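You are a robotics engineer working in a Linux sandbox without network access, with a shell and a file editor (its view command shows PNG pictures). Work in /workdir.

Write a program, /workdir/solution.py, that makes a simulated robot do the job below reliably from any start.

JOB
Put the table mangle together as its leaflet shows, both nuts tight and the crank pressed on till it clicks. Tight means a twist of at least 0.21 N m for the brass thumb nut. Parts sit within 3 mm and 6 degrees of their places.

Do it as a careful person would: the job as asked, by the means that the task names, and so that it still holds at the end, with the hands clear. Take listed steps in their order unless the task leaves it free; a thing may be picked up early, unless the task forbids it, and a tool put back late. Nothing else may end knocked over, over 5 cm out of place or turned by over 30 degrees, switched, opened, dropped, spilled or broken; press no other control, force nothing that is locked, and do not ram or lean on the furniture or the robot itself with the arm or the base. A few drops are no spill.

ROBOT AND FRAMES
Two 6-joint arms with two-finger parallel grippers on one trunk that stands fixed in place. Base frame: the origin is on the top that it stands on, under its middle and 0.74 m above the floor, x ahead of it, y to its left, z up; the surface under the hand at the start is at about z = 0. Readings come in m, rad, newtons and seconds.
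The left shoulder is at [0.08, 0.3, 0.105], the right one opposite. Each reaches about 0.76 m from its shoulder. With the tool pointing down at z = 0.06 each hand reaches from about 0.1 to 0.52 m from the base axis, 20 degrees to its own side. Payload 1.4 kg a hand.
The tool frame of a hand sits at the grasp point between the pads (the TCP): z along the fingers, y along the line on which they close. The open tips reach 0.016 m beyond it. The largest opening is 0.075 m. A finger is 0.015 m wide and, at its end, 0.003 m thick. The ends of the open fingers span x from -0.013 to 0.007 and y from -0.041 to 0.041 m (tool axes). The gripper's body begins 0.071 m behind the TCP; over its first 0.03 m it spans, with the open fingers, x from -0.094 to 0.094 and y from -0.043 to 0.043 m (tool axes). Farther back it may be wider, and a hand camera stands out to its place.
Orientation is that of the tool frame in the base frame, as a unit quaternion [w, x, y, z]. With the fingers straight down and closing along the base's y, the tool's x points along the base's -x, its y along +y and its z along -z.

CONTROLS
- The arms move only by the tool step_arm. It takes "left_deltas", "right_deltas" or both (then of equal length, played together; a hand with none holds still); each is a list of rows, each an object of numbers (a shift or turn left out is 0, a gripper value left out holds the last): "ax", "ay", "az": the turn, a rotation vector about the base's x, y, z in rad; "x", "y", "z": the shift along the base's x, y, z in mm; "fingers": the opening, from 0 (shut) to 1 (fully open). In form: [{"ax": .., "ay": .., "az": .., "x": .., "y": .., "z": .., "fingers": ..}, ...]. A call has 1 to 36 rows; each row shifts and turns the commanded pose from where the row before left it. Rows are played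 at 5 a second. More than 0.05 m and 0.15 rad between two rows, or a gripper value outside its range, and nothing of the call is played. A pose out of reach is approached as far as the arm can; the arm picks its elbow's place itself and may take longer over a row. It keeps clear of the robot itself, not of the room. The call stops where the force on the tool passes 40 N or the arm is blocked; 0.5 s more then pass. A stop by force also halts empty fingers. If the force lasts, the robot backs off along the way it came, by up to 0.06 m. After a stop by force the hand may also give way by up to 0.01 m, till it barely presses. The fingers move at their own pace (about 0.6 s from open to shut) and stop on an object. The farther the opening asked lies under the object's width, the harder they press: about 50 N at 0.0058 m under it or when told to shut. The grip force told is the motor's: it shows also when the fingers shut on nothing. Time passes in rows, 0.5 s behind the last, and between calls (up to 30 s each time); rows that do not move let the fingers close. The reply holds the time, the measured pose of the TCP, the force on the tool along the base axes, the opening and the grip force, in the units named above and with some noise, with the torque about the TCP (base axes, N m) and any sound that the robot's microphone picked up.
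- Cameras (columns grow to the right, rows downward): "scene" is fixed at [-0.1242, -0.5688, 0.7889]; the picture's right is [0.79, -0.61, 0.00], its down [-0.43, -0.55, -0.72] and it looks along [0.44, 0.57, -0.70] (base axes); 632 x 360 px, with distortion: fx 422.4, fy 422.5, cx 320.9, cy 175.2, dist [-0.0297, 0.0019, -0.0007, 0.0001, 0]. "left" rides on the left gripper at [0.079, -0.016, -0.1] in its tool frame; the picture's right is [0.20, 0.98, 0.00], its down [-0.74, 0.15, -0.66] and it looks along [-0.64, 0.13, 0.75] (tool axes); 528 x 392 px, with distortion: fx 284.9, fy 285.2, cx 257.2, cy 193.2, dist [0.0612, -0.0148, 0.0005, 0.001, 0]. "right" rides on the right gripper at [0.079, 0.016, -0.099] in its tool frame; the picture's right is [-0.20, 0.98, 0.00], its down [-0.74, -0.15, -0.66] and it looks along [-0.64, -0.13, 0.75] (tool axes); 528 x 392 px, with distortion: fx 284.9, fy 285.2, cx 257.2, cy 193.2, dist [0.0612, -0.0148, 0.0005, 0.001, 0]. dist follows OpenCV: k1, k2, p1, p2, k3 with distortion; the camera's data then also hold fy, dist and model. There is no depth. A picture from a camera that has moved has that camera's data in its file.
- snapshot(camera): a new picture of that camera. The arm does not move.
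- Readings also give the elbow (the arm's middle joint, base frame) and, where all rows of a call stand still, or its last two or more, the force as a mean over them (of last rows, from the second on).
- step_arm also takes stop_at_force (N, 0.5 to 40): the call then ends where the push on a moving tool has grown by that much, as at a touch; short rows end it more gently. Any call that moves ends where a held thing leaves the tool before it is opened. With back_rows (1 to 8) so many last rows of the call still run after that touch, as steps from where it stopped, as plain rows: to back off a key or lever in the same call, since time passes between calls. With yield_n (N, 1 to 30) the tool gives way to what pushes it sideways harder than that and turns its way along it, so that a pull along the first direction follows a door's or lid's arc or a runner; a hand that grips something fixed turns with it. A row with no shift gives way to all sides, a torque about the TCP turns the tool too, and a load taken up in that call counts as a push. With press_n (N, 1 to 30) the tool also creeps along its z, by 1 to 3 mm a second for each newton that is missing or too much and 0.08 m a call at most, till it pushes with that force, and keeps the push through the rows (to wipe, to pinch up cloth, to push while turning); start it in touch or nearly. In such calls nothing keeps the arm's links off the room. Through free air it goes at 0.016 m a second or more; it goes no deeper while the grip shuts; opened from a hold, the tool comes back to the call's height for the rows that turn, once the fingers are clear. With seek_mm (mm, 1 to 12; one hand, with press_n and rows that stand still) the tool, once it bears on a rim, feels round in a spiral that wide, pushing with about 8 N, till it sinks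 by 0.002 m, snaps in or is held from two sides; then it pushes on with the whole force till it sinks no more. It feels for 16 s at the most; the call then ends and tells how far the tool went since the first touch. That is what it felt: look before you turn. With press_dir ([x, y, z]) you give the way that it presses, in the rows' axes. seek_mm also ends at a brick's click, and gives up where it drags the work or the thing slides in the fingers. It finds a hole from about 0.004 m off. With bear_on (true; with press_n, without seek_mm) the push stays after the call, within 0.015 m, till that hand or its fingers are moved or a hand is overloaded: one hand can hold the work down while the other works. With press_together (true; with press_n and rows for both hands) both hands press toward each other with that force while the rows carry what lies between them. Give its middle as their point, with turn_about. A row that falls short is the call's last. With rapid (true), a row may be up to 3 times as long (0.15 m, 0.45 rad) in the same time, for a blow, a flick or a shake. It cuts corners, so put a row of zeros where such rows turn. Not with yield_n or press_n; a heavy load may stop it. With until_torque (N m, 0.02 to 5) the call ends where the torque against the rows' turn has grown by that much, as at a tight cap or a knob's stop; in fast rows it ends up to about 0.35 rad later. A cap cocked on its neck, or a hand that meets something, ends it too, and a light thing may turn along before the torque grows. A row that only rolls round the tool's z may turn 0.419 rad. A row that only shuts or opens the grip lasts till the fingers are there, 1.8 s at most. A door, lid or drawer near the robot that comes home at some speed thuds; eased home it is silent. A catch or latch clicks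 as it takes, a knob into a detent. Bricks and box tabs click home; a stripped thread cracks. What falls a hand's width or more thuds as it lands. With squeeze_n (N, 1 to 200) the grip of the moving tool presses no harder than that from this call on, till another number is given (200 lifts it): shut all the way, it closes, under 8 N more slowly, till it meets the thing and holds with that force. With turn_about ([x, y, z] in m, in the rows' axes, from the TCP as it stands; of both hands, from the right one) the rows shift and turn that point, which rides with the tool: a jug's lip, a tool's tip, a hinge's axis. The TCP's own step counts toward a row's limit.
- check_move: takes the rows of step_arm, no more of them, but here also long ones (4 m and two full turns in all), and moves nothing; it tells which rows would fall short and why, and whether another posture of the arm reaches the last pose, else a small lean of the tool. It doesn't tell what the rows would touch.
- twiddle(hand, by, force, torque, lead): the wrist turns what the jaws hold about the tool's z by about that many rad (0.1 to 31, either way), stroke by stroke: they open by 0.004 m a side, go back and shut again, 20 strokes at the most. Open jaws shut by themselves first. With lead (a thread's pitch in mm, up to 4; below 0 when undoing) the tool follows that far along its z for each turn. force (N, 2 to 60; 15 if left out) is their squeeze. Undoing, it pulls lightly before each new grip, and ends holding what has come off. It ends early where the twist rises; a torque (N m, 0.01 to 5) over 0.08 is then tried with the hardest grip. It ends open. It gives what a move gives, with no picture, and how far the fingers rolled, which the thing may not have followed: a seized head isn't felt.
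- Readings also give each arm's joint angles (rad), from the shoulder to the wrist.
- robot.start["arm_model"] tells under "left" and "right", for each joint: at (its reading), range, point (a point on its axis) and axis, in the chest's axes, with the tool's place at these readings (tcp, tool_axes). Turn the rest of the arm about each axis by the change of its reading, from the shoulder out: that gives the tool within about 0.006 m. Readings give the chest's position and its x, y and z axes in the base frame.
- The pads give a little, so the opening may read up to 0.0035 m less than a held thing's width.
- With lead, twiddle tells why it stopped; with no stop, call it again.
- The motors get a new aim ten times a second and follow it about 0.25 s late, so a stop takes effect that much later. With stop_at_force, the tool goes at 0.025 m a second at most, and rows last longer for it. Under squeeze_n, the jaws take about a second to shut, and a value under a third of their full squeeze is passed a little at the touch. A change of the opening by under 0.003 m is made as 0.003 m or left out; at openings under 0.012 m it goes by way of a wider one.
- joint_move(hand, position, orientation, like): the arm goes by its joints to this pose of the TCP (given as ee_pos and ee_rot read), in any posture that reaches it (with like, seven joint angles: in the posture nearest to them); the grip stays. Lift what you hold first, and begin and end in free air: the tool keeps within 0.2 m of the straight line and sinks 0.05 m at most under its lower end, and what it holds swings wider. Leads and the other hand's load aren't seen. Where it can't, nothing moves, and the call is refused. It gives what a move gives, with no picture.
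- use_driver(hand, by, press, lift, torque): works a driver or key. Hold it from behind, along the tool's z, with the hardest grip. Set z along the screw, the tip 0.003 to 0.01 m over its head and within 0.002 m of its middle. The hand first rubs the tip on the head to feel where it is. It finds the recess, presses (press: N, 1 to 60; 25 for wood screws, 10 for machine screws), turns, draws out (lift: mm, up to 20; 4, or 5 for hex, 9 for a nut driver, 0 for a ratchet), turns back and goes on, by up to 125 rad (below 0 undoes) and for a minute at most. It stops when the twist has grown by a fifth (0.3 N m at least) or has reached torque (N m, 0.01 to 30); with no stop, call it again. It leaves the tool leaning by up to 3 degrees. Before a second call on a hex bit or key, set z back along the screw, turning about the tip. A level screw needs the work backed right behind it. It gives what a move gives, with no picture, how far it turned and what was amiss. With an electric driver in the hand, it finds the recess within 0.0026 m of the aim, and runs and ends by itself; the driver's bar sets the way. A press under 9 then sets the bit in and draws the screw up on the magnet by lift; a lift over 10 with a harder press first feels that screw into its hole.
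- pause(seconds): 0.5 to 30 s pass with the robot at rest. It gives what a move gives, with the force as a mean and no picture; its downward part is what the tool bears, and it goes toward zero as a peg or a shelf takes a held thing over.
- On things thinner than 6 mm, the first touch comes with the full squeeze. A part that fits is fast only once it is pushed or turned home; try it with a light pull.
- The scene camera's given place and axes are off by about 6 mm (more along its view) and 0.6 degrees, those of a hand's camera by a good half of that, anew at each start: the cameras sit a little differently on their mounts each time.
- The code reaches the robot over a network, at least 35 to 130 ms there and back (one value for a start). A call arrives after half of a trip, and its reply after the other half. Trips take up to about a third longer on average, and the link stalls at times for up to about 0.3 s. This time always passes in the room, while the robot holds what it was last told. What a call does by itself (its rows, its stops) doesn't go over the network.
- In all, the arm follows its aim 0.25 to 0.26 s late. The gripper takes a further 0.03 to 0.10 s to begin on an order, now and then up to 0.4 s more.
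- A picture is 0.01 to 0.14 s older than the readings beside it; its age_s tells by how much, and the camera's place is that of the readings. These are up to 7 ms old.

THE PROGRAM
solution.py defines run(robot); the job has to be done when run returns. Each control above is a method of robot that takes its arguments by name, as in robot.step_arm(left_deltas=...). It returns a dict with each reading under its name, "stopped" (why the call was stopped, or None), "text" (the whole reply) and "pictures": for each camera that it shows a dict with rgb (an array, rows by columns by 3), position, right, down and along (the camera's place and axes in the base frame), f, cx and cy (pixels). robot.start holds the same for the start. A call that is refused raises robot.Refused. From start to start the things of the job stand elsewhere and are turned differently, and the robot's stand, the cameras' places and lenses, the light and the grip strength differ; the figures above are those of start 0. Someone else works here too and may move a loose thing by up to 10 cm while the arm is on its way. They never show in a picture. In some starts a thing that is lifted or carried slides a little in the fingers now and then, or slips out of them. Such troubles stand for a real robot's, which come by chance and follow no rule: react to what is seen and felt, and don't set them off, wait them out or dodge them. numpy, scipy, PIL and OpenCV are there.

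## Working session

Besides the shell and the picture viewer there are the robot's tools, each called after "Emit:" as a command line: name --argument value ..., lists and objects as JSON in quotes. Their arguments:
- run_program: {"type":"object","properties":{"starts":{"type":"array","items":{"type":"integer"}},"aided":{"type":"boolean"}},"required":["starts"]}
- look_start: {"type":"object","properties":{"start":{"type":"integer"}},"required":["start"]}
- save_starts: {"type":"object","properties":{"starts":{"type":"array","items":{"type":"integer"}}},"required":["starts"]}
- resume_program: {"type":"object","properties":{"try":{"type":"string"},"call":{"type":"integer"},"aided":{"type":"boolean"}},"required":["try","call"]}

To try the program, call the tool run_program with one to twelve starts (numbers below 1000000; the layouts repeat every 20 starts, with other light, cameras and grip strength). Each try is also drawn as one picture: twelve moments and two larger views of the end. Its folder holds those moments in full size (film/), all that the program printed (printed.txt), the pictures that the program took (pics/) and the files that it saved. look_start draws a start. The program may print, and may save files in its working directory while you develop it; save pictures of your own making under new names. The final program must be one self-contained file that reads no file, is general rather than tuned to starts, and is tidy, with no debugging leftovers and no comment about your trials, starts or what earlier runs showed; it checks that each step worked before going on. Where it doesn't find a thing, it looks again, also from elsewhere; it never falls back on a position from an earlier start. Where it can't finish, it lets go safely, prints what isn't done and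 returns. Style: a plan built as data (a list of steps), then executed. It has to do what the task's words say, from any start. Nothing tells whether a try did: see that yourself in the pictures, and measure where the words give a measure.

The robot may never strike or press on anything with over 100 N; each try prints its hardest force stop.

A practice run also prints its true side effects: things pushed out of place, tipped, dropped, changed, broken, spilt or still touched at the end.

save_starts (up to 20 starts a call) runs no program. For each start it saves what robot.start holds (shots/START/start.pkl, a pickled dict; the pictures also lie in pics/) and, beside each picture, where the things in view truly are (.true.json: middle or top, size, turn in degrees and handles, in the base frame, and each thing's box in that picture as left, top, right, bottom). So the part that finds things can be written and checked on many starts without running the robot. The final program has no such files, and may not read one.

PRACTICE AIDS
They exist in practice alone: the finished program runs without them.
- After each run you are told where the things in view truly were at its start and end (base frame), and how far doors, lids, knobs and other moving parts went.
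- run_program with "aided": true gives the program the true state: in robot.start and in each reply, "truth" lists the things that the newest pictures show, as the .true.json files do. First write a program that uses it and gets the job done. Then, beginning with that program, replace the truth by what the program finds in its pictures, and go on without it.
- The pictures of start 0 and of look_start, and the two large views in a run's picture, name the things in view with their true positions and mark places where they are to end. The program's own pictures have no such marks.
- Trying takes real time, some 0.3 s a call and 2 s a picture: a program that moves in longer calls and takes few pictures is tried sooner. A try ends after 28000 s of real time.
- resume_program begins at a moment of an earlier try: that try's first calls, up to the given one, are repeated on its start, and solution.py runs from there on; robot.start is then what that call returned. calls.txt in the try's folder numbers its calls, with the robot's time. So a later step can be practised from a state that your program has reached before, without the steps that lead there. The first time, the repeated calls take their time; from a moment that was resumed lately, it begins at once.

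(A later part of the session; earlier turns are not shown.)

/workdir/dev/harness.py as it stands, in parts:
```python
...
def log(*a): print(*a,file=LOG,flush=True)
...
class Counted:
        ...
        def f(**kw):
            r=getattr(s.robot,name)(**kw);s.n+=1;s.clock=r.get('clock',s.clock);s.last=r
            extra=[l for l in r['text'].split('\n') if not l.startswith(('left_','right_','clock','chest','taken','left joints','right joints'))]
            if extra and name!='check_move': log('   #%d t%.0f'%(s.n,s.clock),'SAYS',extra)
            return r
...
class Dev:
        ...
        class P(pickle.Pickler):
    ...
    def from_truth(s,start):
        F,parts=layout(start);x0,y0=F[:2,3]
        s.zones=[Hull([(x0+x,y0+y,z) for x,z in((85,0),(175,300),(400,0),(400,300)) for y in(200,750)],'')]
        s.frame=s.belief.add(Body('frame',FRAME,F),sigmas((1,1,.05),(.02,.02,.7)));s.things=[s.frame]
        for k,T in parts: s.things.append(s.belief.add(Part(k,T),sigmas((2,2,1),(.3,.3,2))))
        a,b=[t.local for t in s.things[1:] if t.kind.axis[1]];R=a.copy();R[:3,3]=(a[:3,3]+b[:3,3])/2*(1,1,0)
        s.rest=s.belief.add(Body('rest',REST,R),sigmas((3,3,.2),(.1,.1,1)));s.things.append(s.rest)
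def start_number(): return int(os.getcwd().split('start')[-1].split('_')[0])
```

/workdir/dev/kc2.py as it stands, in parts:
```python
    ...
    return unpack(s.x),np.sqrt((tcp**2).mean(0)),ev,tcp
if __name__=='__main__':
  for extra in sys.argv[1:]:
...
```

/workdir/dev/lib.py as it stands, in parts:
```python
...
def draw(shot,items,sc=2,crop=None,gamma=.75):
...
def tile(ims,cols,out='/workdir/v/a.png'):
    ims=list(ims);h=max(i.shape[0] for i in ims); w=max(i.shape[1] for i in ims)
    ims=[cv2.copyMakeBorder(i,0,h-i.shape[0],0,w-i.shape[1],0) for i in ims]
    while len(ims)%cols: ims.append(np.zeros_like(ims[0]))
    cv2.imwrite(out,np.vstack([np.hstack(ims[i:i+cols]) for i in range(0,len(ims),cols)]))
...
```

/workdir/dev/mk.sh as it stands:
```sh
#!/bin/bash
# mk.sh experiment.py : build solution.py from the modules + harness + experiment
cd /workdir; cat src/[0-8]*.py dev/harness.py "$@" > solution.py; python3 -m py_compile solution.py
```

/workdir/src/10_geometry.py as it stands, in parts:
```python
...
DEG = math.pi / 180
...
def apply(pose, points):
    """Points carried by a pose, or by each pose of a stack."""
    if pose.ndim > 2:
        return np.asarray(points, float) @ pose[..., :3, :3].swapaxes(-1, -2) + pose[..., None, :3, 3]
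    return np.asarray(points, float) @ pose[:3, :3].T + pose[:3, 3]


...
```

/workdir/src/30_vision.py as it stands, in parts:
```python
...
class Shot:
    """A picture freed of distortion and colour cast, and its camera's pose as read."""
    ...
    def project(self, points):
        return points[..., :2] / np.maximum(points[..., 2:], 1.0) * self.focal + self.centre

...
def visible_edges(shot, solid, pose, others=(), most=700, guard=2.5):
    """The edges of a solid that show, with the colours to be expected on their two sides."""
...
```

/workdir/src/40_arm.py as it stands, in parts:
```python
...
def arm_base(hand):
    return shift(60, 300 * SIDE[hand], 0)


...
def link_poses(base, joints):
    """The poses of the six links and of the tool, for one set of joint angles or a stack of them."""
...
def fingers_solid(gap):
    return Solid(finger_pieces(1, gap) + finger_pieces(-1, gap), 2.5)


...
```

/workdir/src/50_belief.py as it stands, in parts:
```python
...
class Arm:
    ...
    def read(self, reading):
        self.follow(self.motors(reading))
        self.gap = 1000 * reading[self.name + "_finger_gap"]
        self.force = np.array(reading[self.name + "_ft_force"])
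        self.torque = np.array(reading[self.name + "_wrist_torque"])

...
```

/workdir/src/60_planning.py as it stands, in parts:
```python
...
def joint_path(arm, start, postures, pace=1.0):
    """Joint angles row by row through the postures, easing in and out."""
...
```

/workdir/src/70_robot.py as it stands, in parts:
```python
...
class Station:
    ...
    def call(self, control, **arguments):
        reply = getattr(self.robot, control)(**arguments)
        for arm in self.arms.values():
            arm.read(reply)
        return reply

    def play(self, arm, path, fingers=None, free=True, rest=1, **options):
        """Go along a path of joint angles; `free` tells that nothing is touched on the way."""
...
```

```bash
cd /workdir; grep -v play runs/010_start0/log.txt | cut -c1-170
```

```text
go 5.2 dq [ 0.12 -0.18 -0.32  0.   -0.32  0.18] xyz [1.32 1.41 2.54] F [-3.3, 0.5, -0.6] [0.0, -0.01, -0.04]
pause 6.2 dq [ 0.12 -0.18 -0.32  0.   -0.32  0.18] xyz [1.32 1.41 2.54] F [-1.8, 1.4, -1.0] [0.03, -0.02, 0.0]
pause 7.3 dq [ 0.12 -0.18 -0.32  0.   -0.32  0.18] xyz [1.32 1.31 2.54] F [-3.0, 1.1, -1.6] [-0.01, -0.04, -0.03]
pause 8.3 dq [ 0.12 -0.18 -0.32  0.   -0.32  0.18] xyz [1.32 1.31 2.54] F [-2.5, 1.0, -1.2] [0.0, 0.0, -0.01]
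pause 9.4 dq [ 0.12 -0.18 -0.32  0.   -0.32  0.18] xyz [1.32 1.31 2.54] F [-2.2, 1.1, -2.2] [0.03, -0.03, -0.02]
pause 10.4 dq [ 0.12 -0.18 -0.32  0.   -0.32  0.18] xyz [1.32 1.31 2.54] F [-2.3, 0.5, -1.1] [0.01, -0.03, 0.0]
pause 11.5 dq [ 0.12 -0.18 -0.32  0.   -0.32  0.18] xyz [1.42 1.21 2.54] F [-2.8, 0.9, -0.3] [0.05, -0.02, 0.0]
pause 12.6 dq [ 0.12 -0.18 -0.32  0.   -0.32  0.18] xyz [1.42 1.21 2.54] F [-1.9, 1.0, -0.1] [-0.03, 0.0, 0.0]
pause 13.6 dq [ 0.12 -0.18 -0.32  0.   -0.32  0.18] xyz [1.42 1.21 2.54] F [-2.9, 1.2, -1.0] [0.0, -0.01, -0.01]
pause 14.7 dq [ 0.12 -0.18 -0.32  0.   -0.32  0.18] xyz [1.42 1.21 2.54] F [-2.1, 0.6, -1.0] [0.01, -0.02, -0.03]
pause 15.8 dq [ 0.12 -0.18 -0.32  0.   -0.32  0.18] xyz [1.42 1.11 2.54] F [-2.8, 1.9, 0.0] [-0.01, -0.03, 0.01]
pause 16.9 dq [ 0.12 -0.12 -0.32  0.   -0.32  0.18] xyz [1.42 1.11 2.54] F [-1.6, 1.0, -1.2] [-0.02, -0.01, -0.02]
pause 18.0 dq [ 0.12 -0.12 -0.32  0.   -0.32  0.18] xyz [1.42 1.11 2.54] F [-2.4, 0.3, -1.6] [0.04, -0.03, -0.01]
zero 18.7 dq [ 0.12 -0.12 -0.32  0.   -0.32  0.18] xyz [1.42 1.11 2.54] F [-2.6, 1.0, -1.3] [-0.01, -0.03, -0.01]
zero 19.5 dq [ 0.12 -0.12 -0.32  0.   -0.32  0.18] xyz [1.42 1.01 2.54] F [-2.4, 0.3, -0.9] [0.02, -0.01, 0.03]
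zero 20.3 dq [ 0.12 -0.12 -0.32  0.   -0.32  0.18] xyz [1.42 1.01 2.54] F [-2.8, 1.6, -1.1] [0.01, -0.05, -0.02]
zero 21.0 dq [ 0.12 -0.12 -0.32  0.   -0.32  0.18] xyz [1.42 1.01 2.54] F [-1.7, 0.0, -1.2] [-0.03, -0.02, -0.01]
zero 21.8 dq [ 0.12 -0.12 -0.32  0.   -0.32  0.18] xyz [1.42 1.01 2.54] F [-1.7, 0.6, -0.3] [-0.01, -0.03, -0.01]
zero 22.6 dq [ 0.12 -0.12 -0.38  0.   -0.32  0.18] xyz [1.42 1.01 2.54] F [-1.4, 1.5, -0.9] [0.0, -0.03, -0.01]
zero 23.4 dq [ 0.12 -0.12 -0.38  0.   -0.32  0.18] xyz [1.42 1.01 2.54] F [-1.5, 2.1, -1.0] [0.02, -0.01, 0.0]
zero 24.1 dq [ 0.12 -0.12 -0.38  0.   -0.32  0.18] xyz [1.42 1.01 2.54] F [-2.1, 0.9, -1.4] [0.0, -0.04, 0.02]
zero 24.9 dq [ 0.   -0.12 -0.38  0.   -0.32  0.18] xyz [1.42 0.91 2.54] F [-1.9, 2.2, -1.0] [0.0, -0.08, 0.0]
zero 25.7 dq [ 0.   -0.12 -0.38  0.   -0.32  0.18] xyz [1.42 0.91 2.54] F [-0.5, 0.9, -0.4] [0.02, -0.02, -0.02]
zero 26.4 dq [ 0.   -0.12 -0.38  0.   -0.32  0.18] xyz [1.42 0.91 2.54] F [-1.6, 0.9, -1.3] [0.0, -0.02, -0.05]
zero 27.4 dq [ 0.   -0.12 -0.38  0.   -0.32  0.18] xyz [1.42 0.91 2.54] F [-2.2, 0.7, 0.3] [-0.01, -0.03, 0.01]
zeros 29.5 dq [ 0.   -0.12 -0.38  0.   -0.32  0.18] xyz [1.32 0.91 2.44] F [-2.2, 0.4, -1.1] [0.0, 0.0, -0.01]
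zeros 31.7 dq [ 0.   -0.12 -0.38  0.   -0.32  0.18] xyz [1.32 0.91 2.44] F [-1.6, 0.5, -0.4] [0.02, -0.01, -0.03]
zeros 33.9 dq [ 0.   -0.12 -0.38  0.   -0.32  0.18] xyz [1.32 0.91 2.44] F [-0.5, 0.5, -1.1] [0.03, -0.05, -0.01]
zeros 36.0 dq [ 0.   -0.12 -0.38  0.   -0.32  0.18] xyz [1.32 0.81 2.44] F [-1.7, 1.0, -0.5] [0.0, -0.02, -0.04]
zeros 38.2 dq [ 0.   -0.12 -0.38  0.   -0.32  0.18] xyz [1.42 0.81 2.44] F [-1.7, 0.7, -0.8] [0.04, -0.02, -0.01]
zeros 40.4 dq [ 0.   -0.12 -0.38  0.   -0.32  0.18] xyz [1.42 0.81 2.44] F [-1.2, 0.2, -0.5] [0.02, -0.01, 0.0]
zeros 42.5 dq [ 0.   -0.12 -0.38  0.   -0.32  0.18] xyz [1.42 0.81 2.44] F [-1.8, 1.3, -1.3] [-0.01, -0.03, 0.01]
zeros 44.7 dq [ 0.   -0.12 -0.38  0.   -0.32  0.18] xyz [1.42 0.71 2.34] F [-1.6, 0.3, -0.1] [0.02, -0.03, -0.04]
left 45.5 dq [ 0.   -0.12 -0.38  0.   -0.32  0.18] xyz [1.42 0.71 2.34] F [-1.1, 0.4, -0.8] [0.01, -0.05, -0.03]
left 46.2 dq [ 0.   -0.12 -0.38  0.   -0.32  0.18] xyz [1.42 0.71 2.34] F [-1.7, 1.0, -0.2] [0.02, -0.03, 0.01]
left 47.0 dq [ 0.   -0.12 -0.38  0.   -0.32  0.18] xyz [1.42 0.71 2.34] F [-1.6, 1.5, -0.3] [0.02, -0.04, 0.01]
left 47.8 dq [ 0.   -0.12 -0.38  0.   -0.32  0.18] xyz [1.42 0.71 2.34] F [-2.0, 2.1, -0.5] [0.0, 0.01, -0.04]
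left 48.5 dq [ 0.   -0.12 -0.38  0.   -0.32  0.18] xyz [1.42 0.71 2.34] F [-1.3, 0.8, -0.6] [0.01, -0.04, -0.01]
left 49.3 dq [ 0.   -0.12 -0.38  0.   -0.32  0.18] xyz [1.42 0.71 2.34] F [-1.0, 0.4, -0.9] [-0.01, 0.0, 0.01]
left 50.1 dq [ 0.   -0.12 -0.38  0.   -0.32  0.18] xyz [1.42 0.71 2.34] F [-1.2, 0.9, -0.7] [0.01, -0.01, -0.03]
left 50.9 dq [ 0.   -0.12 -0.38  0.   -0.32  0.18] xyz [1.42 0.71 2.34] F [-1.4, 0.3, -1.2] [0.0, -0.05, 0.01]
tiny 51.6 dq [ 0.   -0.01 -0.5   0.   -0.32  0.18] xyz [1.42 0.71 2.34] F [-0.7, 0.6, -0.1] [0.01, -0.02, -0.02]
tiny 52.4 dq [ 0.   -0.01 -0.5   0.   -0.32  0.18] xyz [1.42 0.71 2.34] F [-0.9, 1.1, 0.2] [0.04, -0.05, 0.0]
tiny 53.1 dq [ 0.   -0.01 -0.5   0.   -0.32  0.18] xyz [1.42 0.61 2.34] F [-1.2, 0.5, -0.3] [0.02, -0.01, -0.01]
tiny 53.9 dq [ 0.   -0.01 -0.5   0.   -0.32  0.18] xyz [1.42 0.61 2.34] F [-2.9, 0.6, 0.0] [-0.01, -0.01, -0.03]
tiny 54.7 dq [ 0.   -0.01 -0.5   0.   -0.32  0.18] xyz [1.42 0.61 2.34] F [-1.6, 0.2, -0.4] [0.02, -0.01, -0.01]
tiny 55.5 dq [ 0.   -0.01 -0.5   0.   -0.32  0.18] xyz [1.42 0.61 2.34] F [-1.9, 1.0, -0.1] [0.01, -0.04, -0.03]
tiny 56.2 dq [ 0.   -0.01 -0.5   0.   -0.32  0.18] xyz [1.42 0.61 2.34] F [-1.2, 1.0, -1.6] [0.01, 0.0, -0.01]
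tiny 57.0 dq [ 0.   -0.01 -0.5   0.   -0.32  0.18] xyz [1.42 0.61 2.34] F [-1.9, 0.4, -0.9] [-0.02, -0.04, 0.02]
tiny 57.8 dq [ 0.   -0.01 -0.5   0.   -0.32  0.18] xyz [1.42 0.61 2.34] F [-2.4, 0.9, -0.5] [0.0, -0.02, -0.06]
tiny 58.6 dq [ 0.   -0.01 -0.5   0.   -0.32  0.18] xyz [1.42 0.61 2.24] F [-1.3, 0.3, -0.7] [0.0, 0.0, -0.03]
tiny 59.3 dq [ 0.   -0.01 -0.5   0.   -0.32  0.18] xyz [1.42 0.61 2.24] F [-1.5, 1.3, -0.2] [0.02, -0.02, 0.01]
tiny 60.1 dq [ 0.   -0.01 -0.5   0.   -0.32  0.18] xyz [1.42 0.61 2.24] F [-1.5, 0.4, -0.1] [0.0, -0.05, -0.02]
pause3 63.6 dq [ 0.   -0.01 -0.5   0.   -0.32  0.18] xyz [1.42 0.51 2.24] F [-1.4, 0.0, 0.0] [-0.01, -0.04, -0.01]
pause3 67.2 dq [ 0.   -0.01 -0.5   0.   -0.32  0.18] xyz [1.42 0.51 2.24] F [-0.9, 0.1, 0.8] [0.0, -0.02, 0.02]
pause3 70.8 dq [ 0.   -0.01 -0.5   0.11 -0.32  0.18] xyz [1.42 0.51 2.24] F [-1.7, 0.5, 0.3] [0.02, 0.03, -0.02]
pause3 74.3 dq [ 0.   -0.01 -0.5   0.11 -0.32  0.18] xyz [1.42 0.41 2.14] F [-2.1, 0.6, -0.2] [0.02, -0.02, 0.02]
pause3 77.9 dq [ 0.   -0.01 -0.5   0.11 -0.32  0.18] xyz [1.42 0.41 2.14] F [-0.4, 0.8, -0.2] [0.02, 0.0, 0.01]
pause3 81.4 dq [ 0.   -0.01 -0.5   0.11 -0.32  0.18] xyz [1.42 0.41 2.14] F [-0.8, 0.6, -0.1] [0.0, -0.03, -0.03]
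```

```bash
cd /workdir; export OMP_NUM_THREADS=1; cat > /tmp/a.py <<'E'
exec(open('/workdir/dev/lib.py').read())
O=pickle.load(open('/workdir/runs/009_start0/steps.pkl','rb'))
C=np.array([o[1] for o in O]);M=np.array([o[2] for o in O]);P=np.array([o[4] for o in O])*1e3
B=arm_base('right');T=link_poses(B,C)[-1];E=P-T[:,:3,3]
dE=np.diff(E,axis=0);ok=np.r_[0:143,145:287]
for ax in range(3):
  for quantum in (.5,1,2):
    best=[]
    for d in np.arange(0,quantum,quantum/20):
        x=T[:,ax,3]+d;r=np.round(x/quantum)*quantum-x
        best.append((np.corrcoef(np.diff(r)[ok],dE[ok,ax])[0,1],d))
    print(ax,quantum,np.round(max(best),2))
for i in range(120,144): print(np.round(T[i,:3,3],2),P[i],(M[i]-C[i])/DEG,O[i][6])
E
python3 /tmp/a.py
```

```text
0 0.5 [0.09 0.38]
0 1 [0.1  0.85]
0 2 [0.11 1.4 ]
1 0.5 [0.11 0.45]
1 1 [0.1 0.7]
1 2 [0.16 1.1 ]
2 0.5 [0.14 0.32]
2 1 [0.12 0.  ]
2 2 [0.12 1.5 ]
[ 486.79 -514.09  134.02] [ 487.  -513.9  135.3] [-0.1   0.09 -0.53  0.4  -0.43 -0.22] [-0.8, 1.0, 0.1]
[ 486.69 -513.98  133.98] [ 486.9 -514.   135.6] [ 0.   -0.06 -0.25  0.15 -0.03 -0.15] [2.3, -0.5, 1.0]
[ 486.6  -513.86  133.93] [ 486.8 -514.   135.5] [-0.01  0.18 -0.66  0.5  -0.05 -0.31] [1.3, -1.2, 0.9]
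[ 486.51 -513.75  133.89] [ 486.8 -513.7  135.5] [ 0.06  0.11 -0.52  0.37  0.1  -0.14] [2.8, -1.5, 1.0]
[ 486.42 -513.63  133.85] [ 486.7 -513.8  135.4] [ 0.01  0.19 -0.67  0.5   0.   -0.37] [0.3, -0.3, 0.9]
[ 486.33 -513.51  133.81] [ 486.7 -513.5  135.4] [ 0.02  0.08 -0.5   0.36 -0.05 -0.41] [1.0, -0.4, 1.5]
[ 486.42 -513.63  133.85] [ 486.7 -513.5  135.3] [ 0.04  0.21 -0.68  0.52  0.03 -0.19] [0.5, 0.0, 0.1]
[ 486.51 -513.75  133.89] [ 486.1 -514.4  134.4] [-0.09  0.06 -0.21  0.19  0.01 -0.01] [7.4, -1.2, 3.2]
[ 486.6  -513.86  133.93] [ 486.2 -513.8  133.8] [-0.04  0.05 -0.1   0.15 -0.08  0.14] [1.7, -0.3, 0.4]
[ 486.69 -513.98  133.98] [ 486.5 -513.   133.2] [ 0.12  0.13 -0.08  0.22  0.04  0.02] [2.0, -0.6, 1.8]
[ 486.79 -514.09  134.02] [ 486.2 -513.5  133.2] [ 0.04  0.12 -0.05  0.21  0.04  0.25] [1.0, -0.9, 0.6]
[ 486.88 -514.21  134.06] [ 487.  -513.7  133. ] [ 0.06  0.06  0.13 -0.09  0.03  0.21] [7.9, -2.9, 3.0]
[ 486.97 -514.32  134.1 ] [ 486.9 -514.3  132.2] [-0.04  0.14  0.15 -0.13 -0.09  0.32] [2.8, -1.1, 1.5]
[ 487.06 -514.44  134.15] [ 487.  -514.   133.3] [-0.01  0.18 -0.17  0.15 -0.11  0.34] [-5.1, 1.9, -2.8]
[ 487.16 -514.55  134.19] [ 487.1 -514.3  133.8] [-0.03 -0.04  0.12 -0.1  -0.14  0.25] [1.3, -0.4, -0.4]
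[ 487.25 -514.67  134.23] [ 486.9 -514.6  133.6] [-0.08  0.15 -0.19  0.17 -0.16  0.42] [1.0, 0.2, 0.4]
[ 487.35 -514.78  134.27] [ 487.1 -514.8  133.7] [-0.06  0.05 -0.   -0.   -0.1   0.36] [-0.3, -0.5, -0.6]
[ 487.44 -514.89  134.31] [ 487.3 -514.2  133.9] [ 0.13  0.01  0.09 -0.03  0.24  0.46] [-1.2, -0.1, 0.0]
[ 487.35 -514.78  134.27] [ 486.8 -515.3  133.6] [-0.05  0.06  0.05  0.02  0.1   0.1 ] [-1.9, 1.5, -0.8]
[ 487.25 -514.67  134.23] [ 487.1 -514.8  133.6] [ 0.02  0.1  -0.02  0.05  0.12 -0.03] [0.5, 0.2, 0.1]
[ 487.16 -514.55  134.19] [ 487.1 -514.8  133.6] [ 0.02  0.1  -0.02  0.05  0.12 -0.23] [-1.3, -0.2, -1.1]
[ 487.06 -514.44  134.15] [ 486.7 -514.5  134.6] [ 0.04  0.14 -0.32  0.34  0.17 -0.05] [-1.7, 0.6, -1.6]
[ 486.97 -514.32  134.1 ] [ 486.8 -514.5  134.7] [ 0.04  0.18 -0.42  0.4   0.18 -0.25] [0.6, 0.0, 0.5]
[ 486.88 -514.21  134.06] [ 486.7 -514.3  134.6] [ 0.04  0.07 -0.22  0.24  0.13 -0.2 ] [-0.7, -0.3, 0.7]
```

```bash
cd /workdir
cat > dev/x2.py <<'E'
class J(Dev,Fitter): pass
def run(robot):
    j=J(Counted(robot));j.from_truth(start_number());a=j.arms['right'];out=[]
    a.band[:]=0;a.learn_band=lambda *_:None
    j.play(a,joint_path(a,a.joints,[a.joints+[0,-.25,0,-.3,0,0]]))
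    q0=np.array([0,40,50,75,6,-60])*DEG;j.play(a,joint_path(a,a.joints,[q0]))
    for tag,rows in [('y.03',[{'y':.03}]),('y.06',[{'y':.06}]),('y.12',[{'y':.12}]),('y.25',[{'y':.25}]),('y.5',[{'y':.5}]),('y2',[{'y':2}]),('y.05x10',[{'y':.05}]*10),('y2,.01',[{'y':2},{'y':.01},{'y':.01}]),('z1',[{'z':1}]),('z.2',[{'z':.2}])]:
        R=[]
        for i in range(14):
            r=j.call('step_arm',right_deltas=rows);R.append([*(1e3*np.array(r['right_ee_pos'])),*r['right_ft_force']])
        R=np.array(R);log(tag)
        for k in (0,1,2): log('   ','xyz'[k],np.round(np.diff(R[:,k]),1))
        log('    Fx',R[1:,3])
E
dev/mk.sh dev/x2.py
```

```text
(no output)
```

Emit:
run_program --starts '[0]'

```text
start 0: the program ran to its end; ended at 145 s after 142 calls; force stops 0; side effects: none; picture: runs/011_start0/film.png
truly, at the start (base frame, m): mangle frame middle [0.441, 0.012, 0.091], turned -87.0 degrees; bronze bearing middle [0.236, -0.321, 0.016], turned -101.0 degrees; pressure block middle [0.295, -0.297, 0.023], turned -82.0 degrees; coil spring middle [0.349, -0.29, 0.017], turned -82.0 degrees; bronze bearing middle [0.223, -0.271, 0.016], turned 109.0 degrees; pressure block middle [0.305, -0.368, 0.023], turned -82.0 degrees; coil spring middle [0.358, -0.361, 0.017], turned -82.0 degrees; wooden roller middle [0.212, -0.027, 0.032], turned 7.0 degrees; rubber roller middle [0.289, -0.029, 0.032], turned 7.0 degrees; feed board middle [0.326, 0.315, 0.015], turned -2.0 degrees; feed board middle [0.323, 0.235, 0.015], turned -2.0 degrees; top beam middle [0.33, 0.407, 0.02], turned -2.0 degrees; brass thumb nut middle [0.4, -0.283, 0.012], turned -82.0 degrees; brass thumb nut middle [0.41, -0.354, 0.012], turned -82.0 degrees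; mangle crank middle [0.473, -0.309, 0.015], turned 7.0 degrees; small parts tray middle [0.364, -0.324, 0.006], turned -82.0 degrees
truly, at the end (base frame, m): mangle frame middle [0.441, 0.012, 0.091], turned -87.0 degrees; bronze bearing middle [0.236, -0.321, 0.016], turned -101.0 degrees; pressure block middle [0.295, -0.297, 0.023], turned -82.0 degrees; coil spring middle [0.349, -0.29, 0.017], turned -82.0 degrees; bronze bearing middle [0.223, -0.271, 0.016], turned 109.0 degrees; pressure block middle [0.305, -0.368, 0.023], turned -82.0 degrees; coil spring middle [0.358, -0.361, 0.017], turned -82.0 degrees; wooden roller middle [0.212, -0.027, 0.032], turned 7.0 degrees; rubber roller middle [0.289, -0.029, 0.032], turned 7.0 degrees; feed board middle [0.326, 0.315, 0.015], turned -2.0 degrees; feed board middle [0.323, 0.235, 0.015], turned -2.0 degrees; top beam middle [0.33, 0.407, 0.02], turned -2.0 degrees; brass thumb nut middle [0.4, -0.283, 0.012], turned -82.0 degrees; brass thumb nut middle [0.41, -0.354, 0.012], turned -82.0 degrees; mangle crank middle [0.473, -0.309, 0.015], turned 7.0 degrees; long parts tray middle [0.327, 0.325, 0.006], turned -92.0 degrees
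```

```bash
cd /workdir; grep -v play runs/011_start0/log.txt | cut -c1-170
```

```text
y.03
    x [0.  0.  0.1 0.  0.  0.  0.  0.  0.  0.  0.1 0.  0. ]
    y [ 0.   0.   0.   0.   0.   0.   0.   0.   0.   0.   0.   0.  -0.1]
    z [0. 0. 0. 0. 0. 0. 0. 0. 0. 0. 0. 0. 0.]
    Fx [-3.4 -3.2 -2.3 -2.8 -1.8 -3.7 -3.1 -2.7 -3.1 -3.4 -1.8 -3.2 -2.3]
y.06
    x [ 0.   0.   0.   0.   0.   0.1 -0.5 -0.1  0.   0.   0.   0.   0. ]
    y [ 0.   0.   0.   0.   0.   0.   0.   0.6 -0.5  0.   0.5  0.   0. ]
    z [ 0.   0.1  0.   0.   0.   0.  -1.3 -0.2  0.1  0.  -0.3  0.   0. ]
    Fx [-2.7 -2.6 -1.9 -1.8 -2.3 -2.2  1.7  0.  -1.5 -1.7  1.4  1.5  1.4]
y.12
    x [ 0.   0.   0.   0.   0.   0.   0.   0.2  0.  -0.3  0.   0.   0.1]
    y [ 0.3  0.   0.   0.   0.1  0.1  0.   1.2  0.1 -0.7  0.   0.   0.2]
    z [ 0.   0.   0.   0.   0.   0.   0.   0.2 -0.4  0.3 -0.1  0.  -0.1]
    Fx [-1.2 -0.5 -1.  -1.1  0.2 -1.1 -1.3  0.4 -7.1  0.8 -1.   0.5 -0.1]
y.25
    x [ 0.   0.   0.1  0.   0.   0.   0.  -0.1  0.2 -0.4  0.   0.   0. ]
    y [ 0.   0.   0.5 -0.1  0.   0.4  0.  -0.2  0.7 -0.5  0.8  0.4  0. ]
    z [ 0.   0.   0.1  0.   0.   0.1 -0.1  0.2 -0.2 -1.1  0.1  0.1  0. ]
    Fx [-0.6 -0.2 -0.4 -1.1 -0.2 -0.1  0.2  4.1 -1.8 -2.9  0.3 -2.3 -3. ]
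y.5
    x [ 0.   0.3  0.1  0.2  0.  -0.5  0.1  0.1  0.   0.  -0.1  0.   0. ]
    y [0.  0.8 1.  0.3 0.  1.2 0.  1.4 0.  0.  1.5 0.  0. ]
    z [ 0.  -0.5  0.4 -0.2  0.   0.2  0.  -0.1  0.   0.   0.   0.1  0. ]
    Fx [-2.7 -9.   0.5 -3.  -2.8 -3.  -1.4 -0.9  0.8  0.  -3.2 -1.  -1.7]
y2
    x [-0.2  0.3 -0.2 -0.1  0.1 -0.2  0.6 -0.4  0.2  0.  -0.6  0.3  1.2]
    y [1.5 2.7 2.8 2.4 1.  2.5 1.2 2.5 2.6 1.9 2.5 1.9 0.9]
    z [-0.2  0.1  0.   0.2 -0.3  0.4 -0.3  0.3  0.   0.2  0.  -0.6 -0.1]
    Fx [-3.1 -2.1 -7.9 -1.3 -1.7  2.  -1.9 -0.6 -1.8  0.5 -2.9  2.8 -2.1]
y.05x10
    x [-0.9 -0.1  0.1  0.1  0.   0.2 -0.3  0.8  0.  -0.6  0.3 -0.1  0. ]
    y [1.  1.9 0.7 0.4 1.4 0.8 0.5 2.  0.5 0.9 1.4 1.3 0.5]
    z [-2.1  0.2  0.   0.4  0.1  0.8 -0.7  1.   0.2 -0.1 -0.2 -0.5  0.1]
    Fx [-2.4  2.3 -9.   0.8 -1.7 -2.5 -1.4 -2.9 -0.5  2.   2.1 -0.1 -0.2]
y2,.01
    x [ 0.2  0.6 -0.3 -0.1  0.6  0.5 -0.5  0.  -0.2 -0.2  0.2 -0.2  0. ]
    y [2.4 1.8 2.6 1.8 1.7 2.3 1.6 1.5 1.9 2.9 2.3 1.6 2.1]
    z [ 0.1  0.1  0.8 -0.1 -1.   0.7  0.1  0.1 -0.5  0.8 -0.6  0.4  0.1]
    Fx [-3.2 -2.5 -3.  -2.6 -3.  -2.6  0.7 -1.7 -2.4 -2.6 -3.6 -2.7 -2.8]
z1
    x [ 0.1 -0.7  0.2  0.3 -0.1  0.4 -0.4  0.2 -1.1  1.4  0.   0.   0.5]
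    y [ 0.4  0.1 -0.2  0.2 -0.3  0.  -0.3 -0.1  0.7 -0.5  0.2  0.   0.3]
    z [0.6 0.5 1.1 0.9 1.7 0.9 1.9 0.7 0.7 1.3 0.9 0.1 1.5]
    Fx [ 0.2 -2.4 -2.7 -2.3 -3.7 -2.6 -3.4  5.7 -3.9 -2.6 -4.  -2.3 -3.2]
z.2
    x [ 0.  -1.   0.1  0.1  0.   0.3  0.1  0.1 -0.4 -0.1  0.  -0.8  0. ]
    y [ 0.   0.1  0.   0.   0.  -0.2  0.2 -0.7  0.5  0.5  0.  -0.4  0.1]
    z [ 0.  -0.5  0.7  0.   0.   1.3  0.5  0.4 -1.  -0.2  0.   0.8  0.1]
    Fx [-3.4 -8.9 -2.5 -3.5 -2.5 -4.3 -2.6  1.   3.   0.1 -0.1 -4.7 -3. ]
```

```bash
cd /workdir; export OMP_NUM_THREADS=1
cat > dev/sf.py <<'E'
# sf.py run cols scale half n_name ... : show fits, cropped round the body
exec(open('/workdir/dev/lib.py').read())
def sol(k): return globals()[k] if isinstance(k,str) else fingers_solid(round(k,1))
def load(run,key):
    d=pickle.load(open(f'{run}/fits/{key}.pkl','rb'));shot=Shot(pickle.load(open(f'{run}/fits/{key.split("_")[0]}.pic','rb')))
    return d,shot,sol(d['solid']),[(sol(k),T) for k,T in d['others']]
if __name__=='__main__':
  run=glob.glob('/workdir/runs/'+sys.argv[1]+'*')[0];cols,sc,half=int(sys.argv[2]),float(sys.argv[3]),int(sys.argv[4]);ims=[]
  for key in sys.argv[5:]:
    plain=key.endswith('-');key=key.rstrip('-')
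    key=key if '_' in key else [f.split('/')[-1][:-4] for f in sorted(glob.glob(f'{run}/fits/{key}_*.pkl'),key=lambda f:'frame' in f)][0]
    d,shot,so,others=load(run,key);e=visible_edges(shot,so,d['pose'],others,3000)
    c=np.clip(shot.size-shot.project(apply(d['pose'],so.corners.mean(0))),half,shot.size-half) if half else None
    im=draw(shot,[] if plain else [e],sc,None if c is None else (*(c-half),*(c+half)))
    cv2.putText(im,'%s %.2f'%(key,d['sup']),(3,14),0,.5,(255,255,255));ims.append(im)
  tile(ims,cols)
E
python3 dev/sf.py 008 3 4 55 57 61 67 71 80 84
```

```text
(no output)
```

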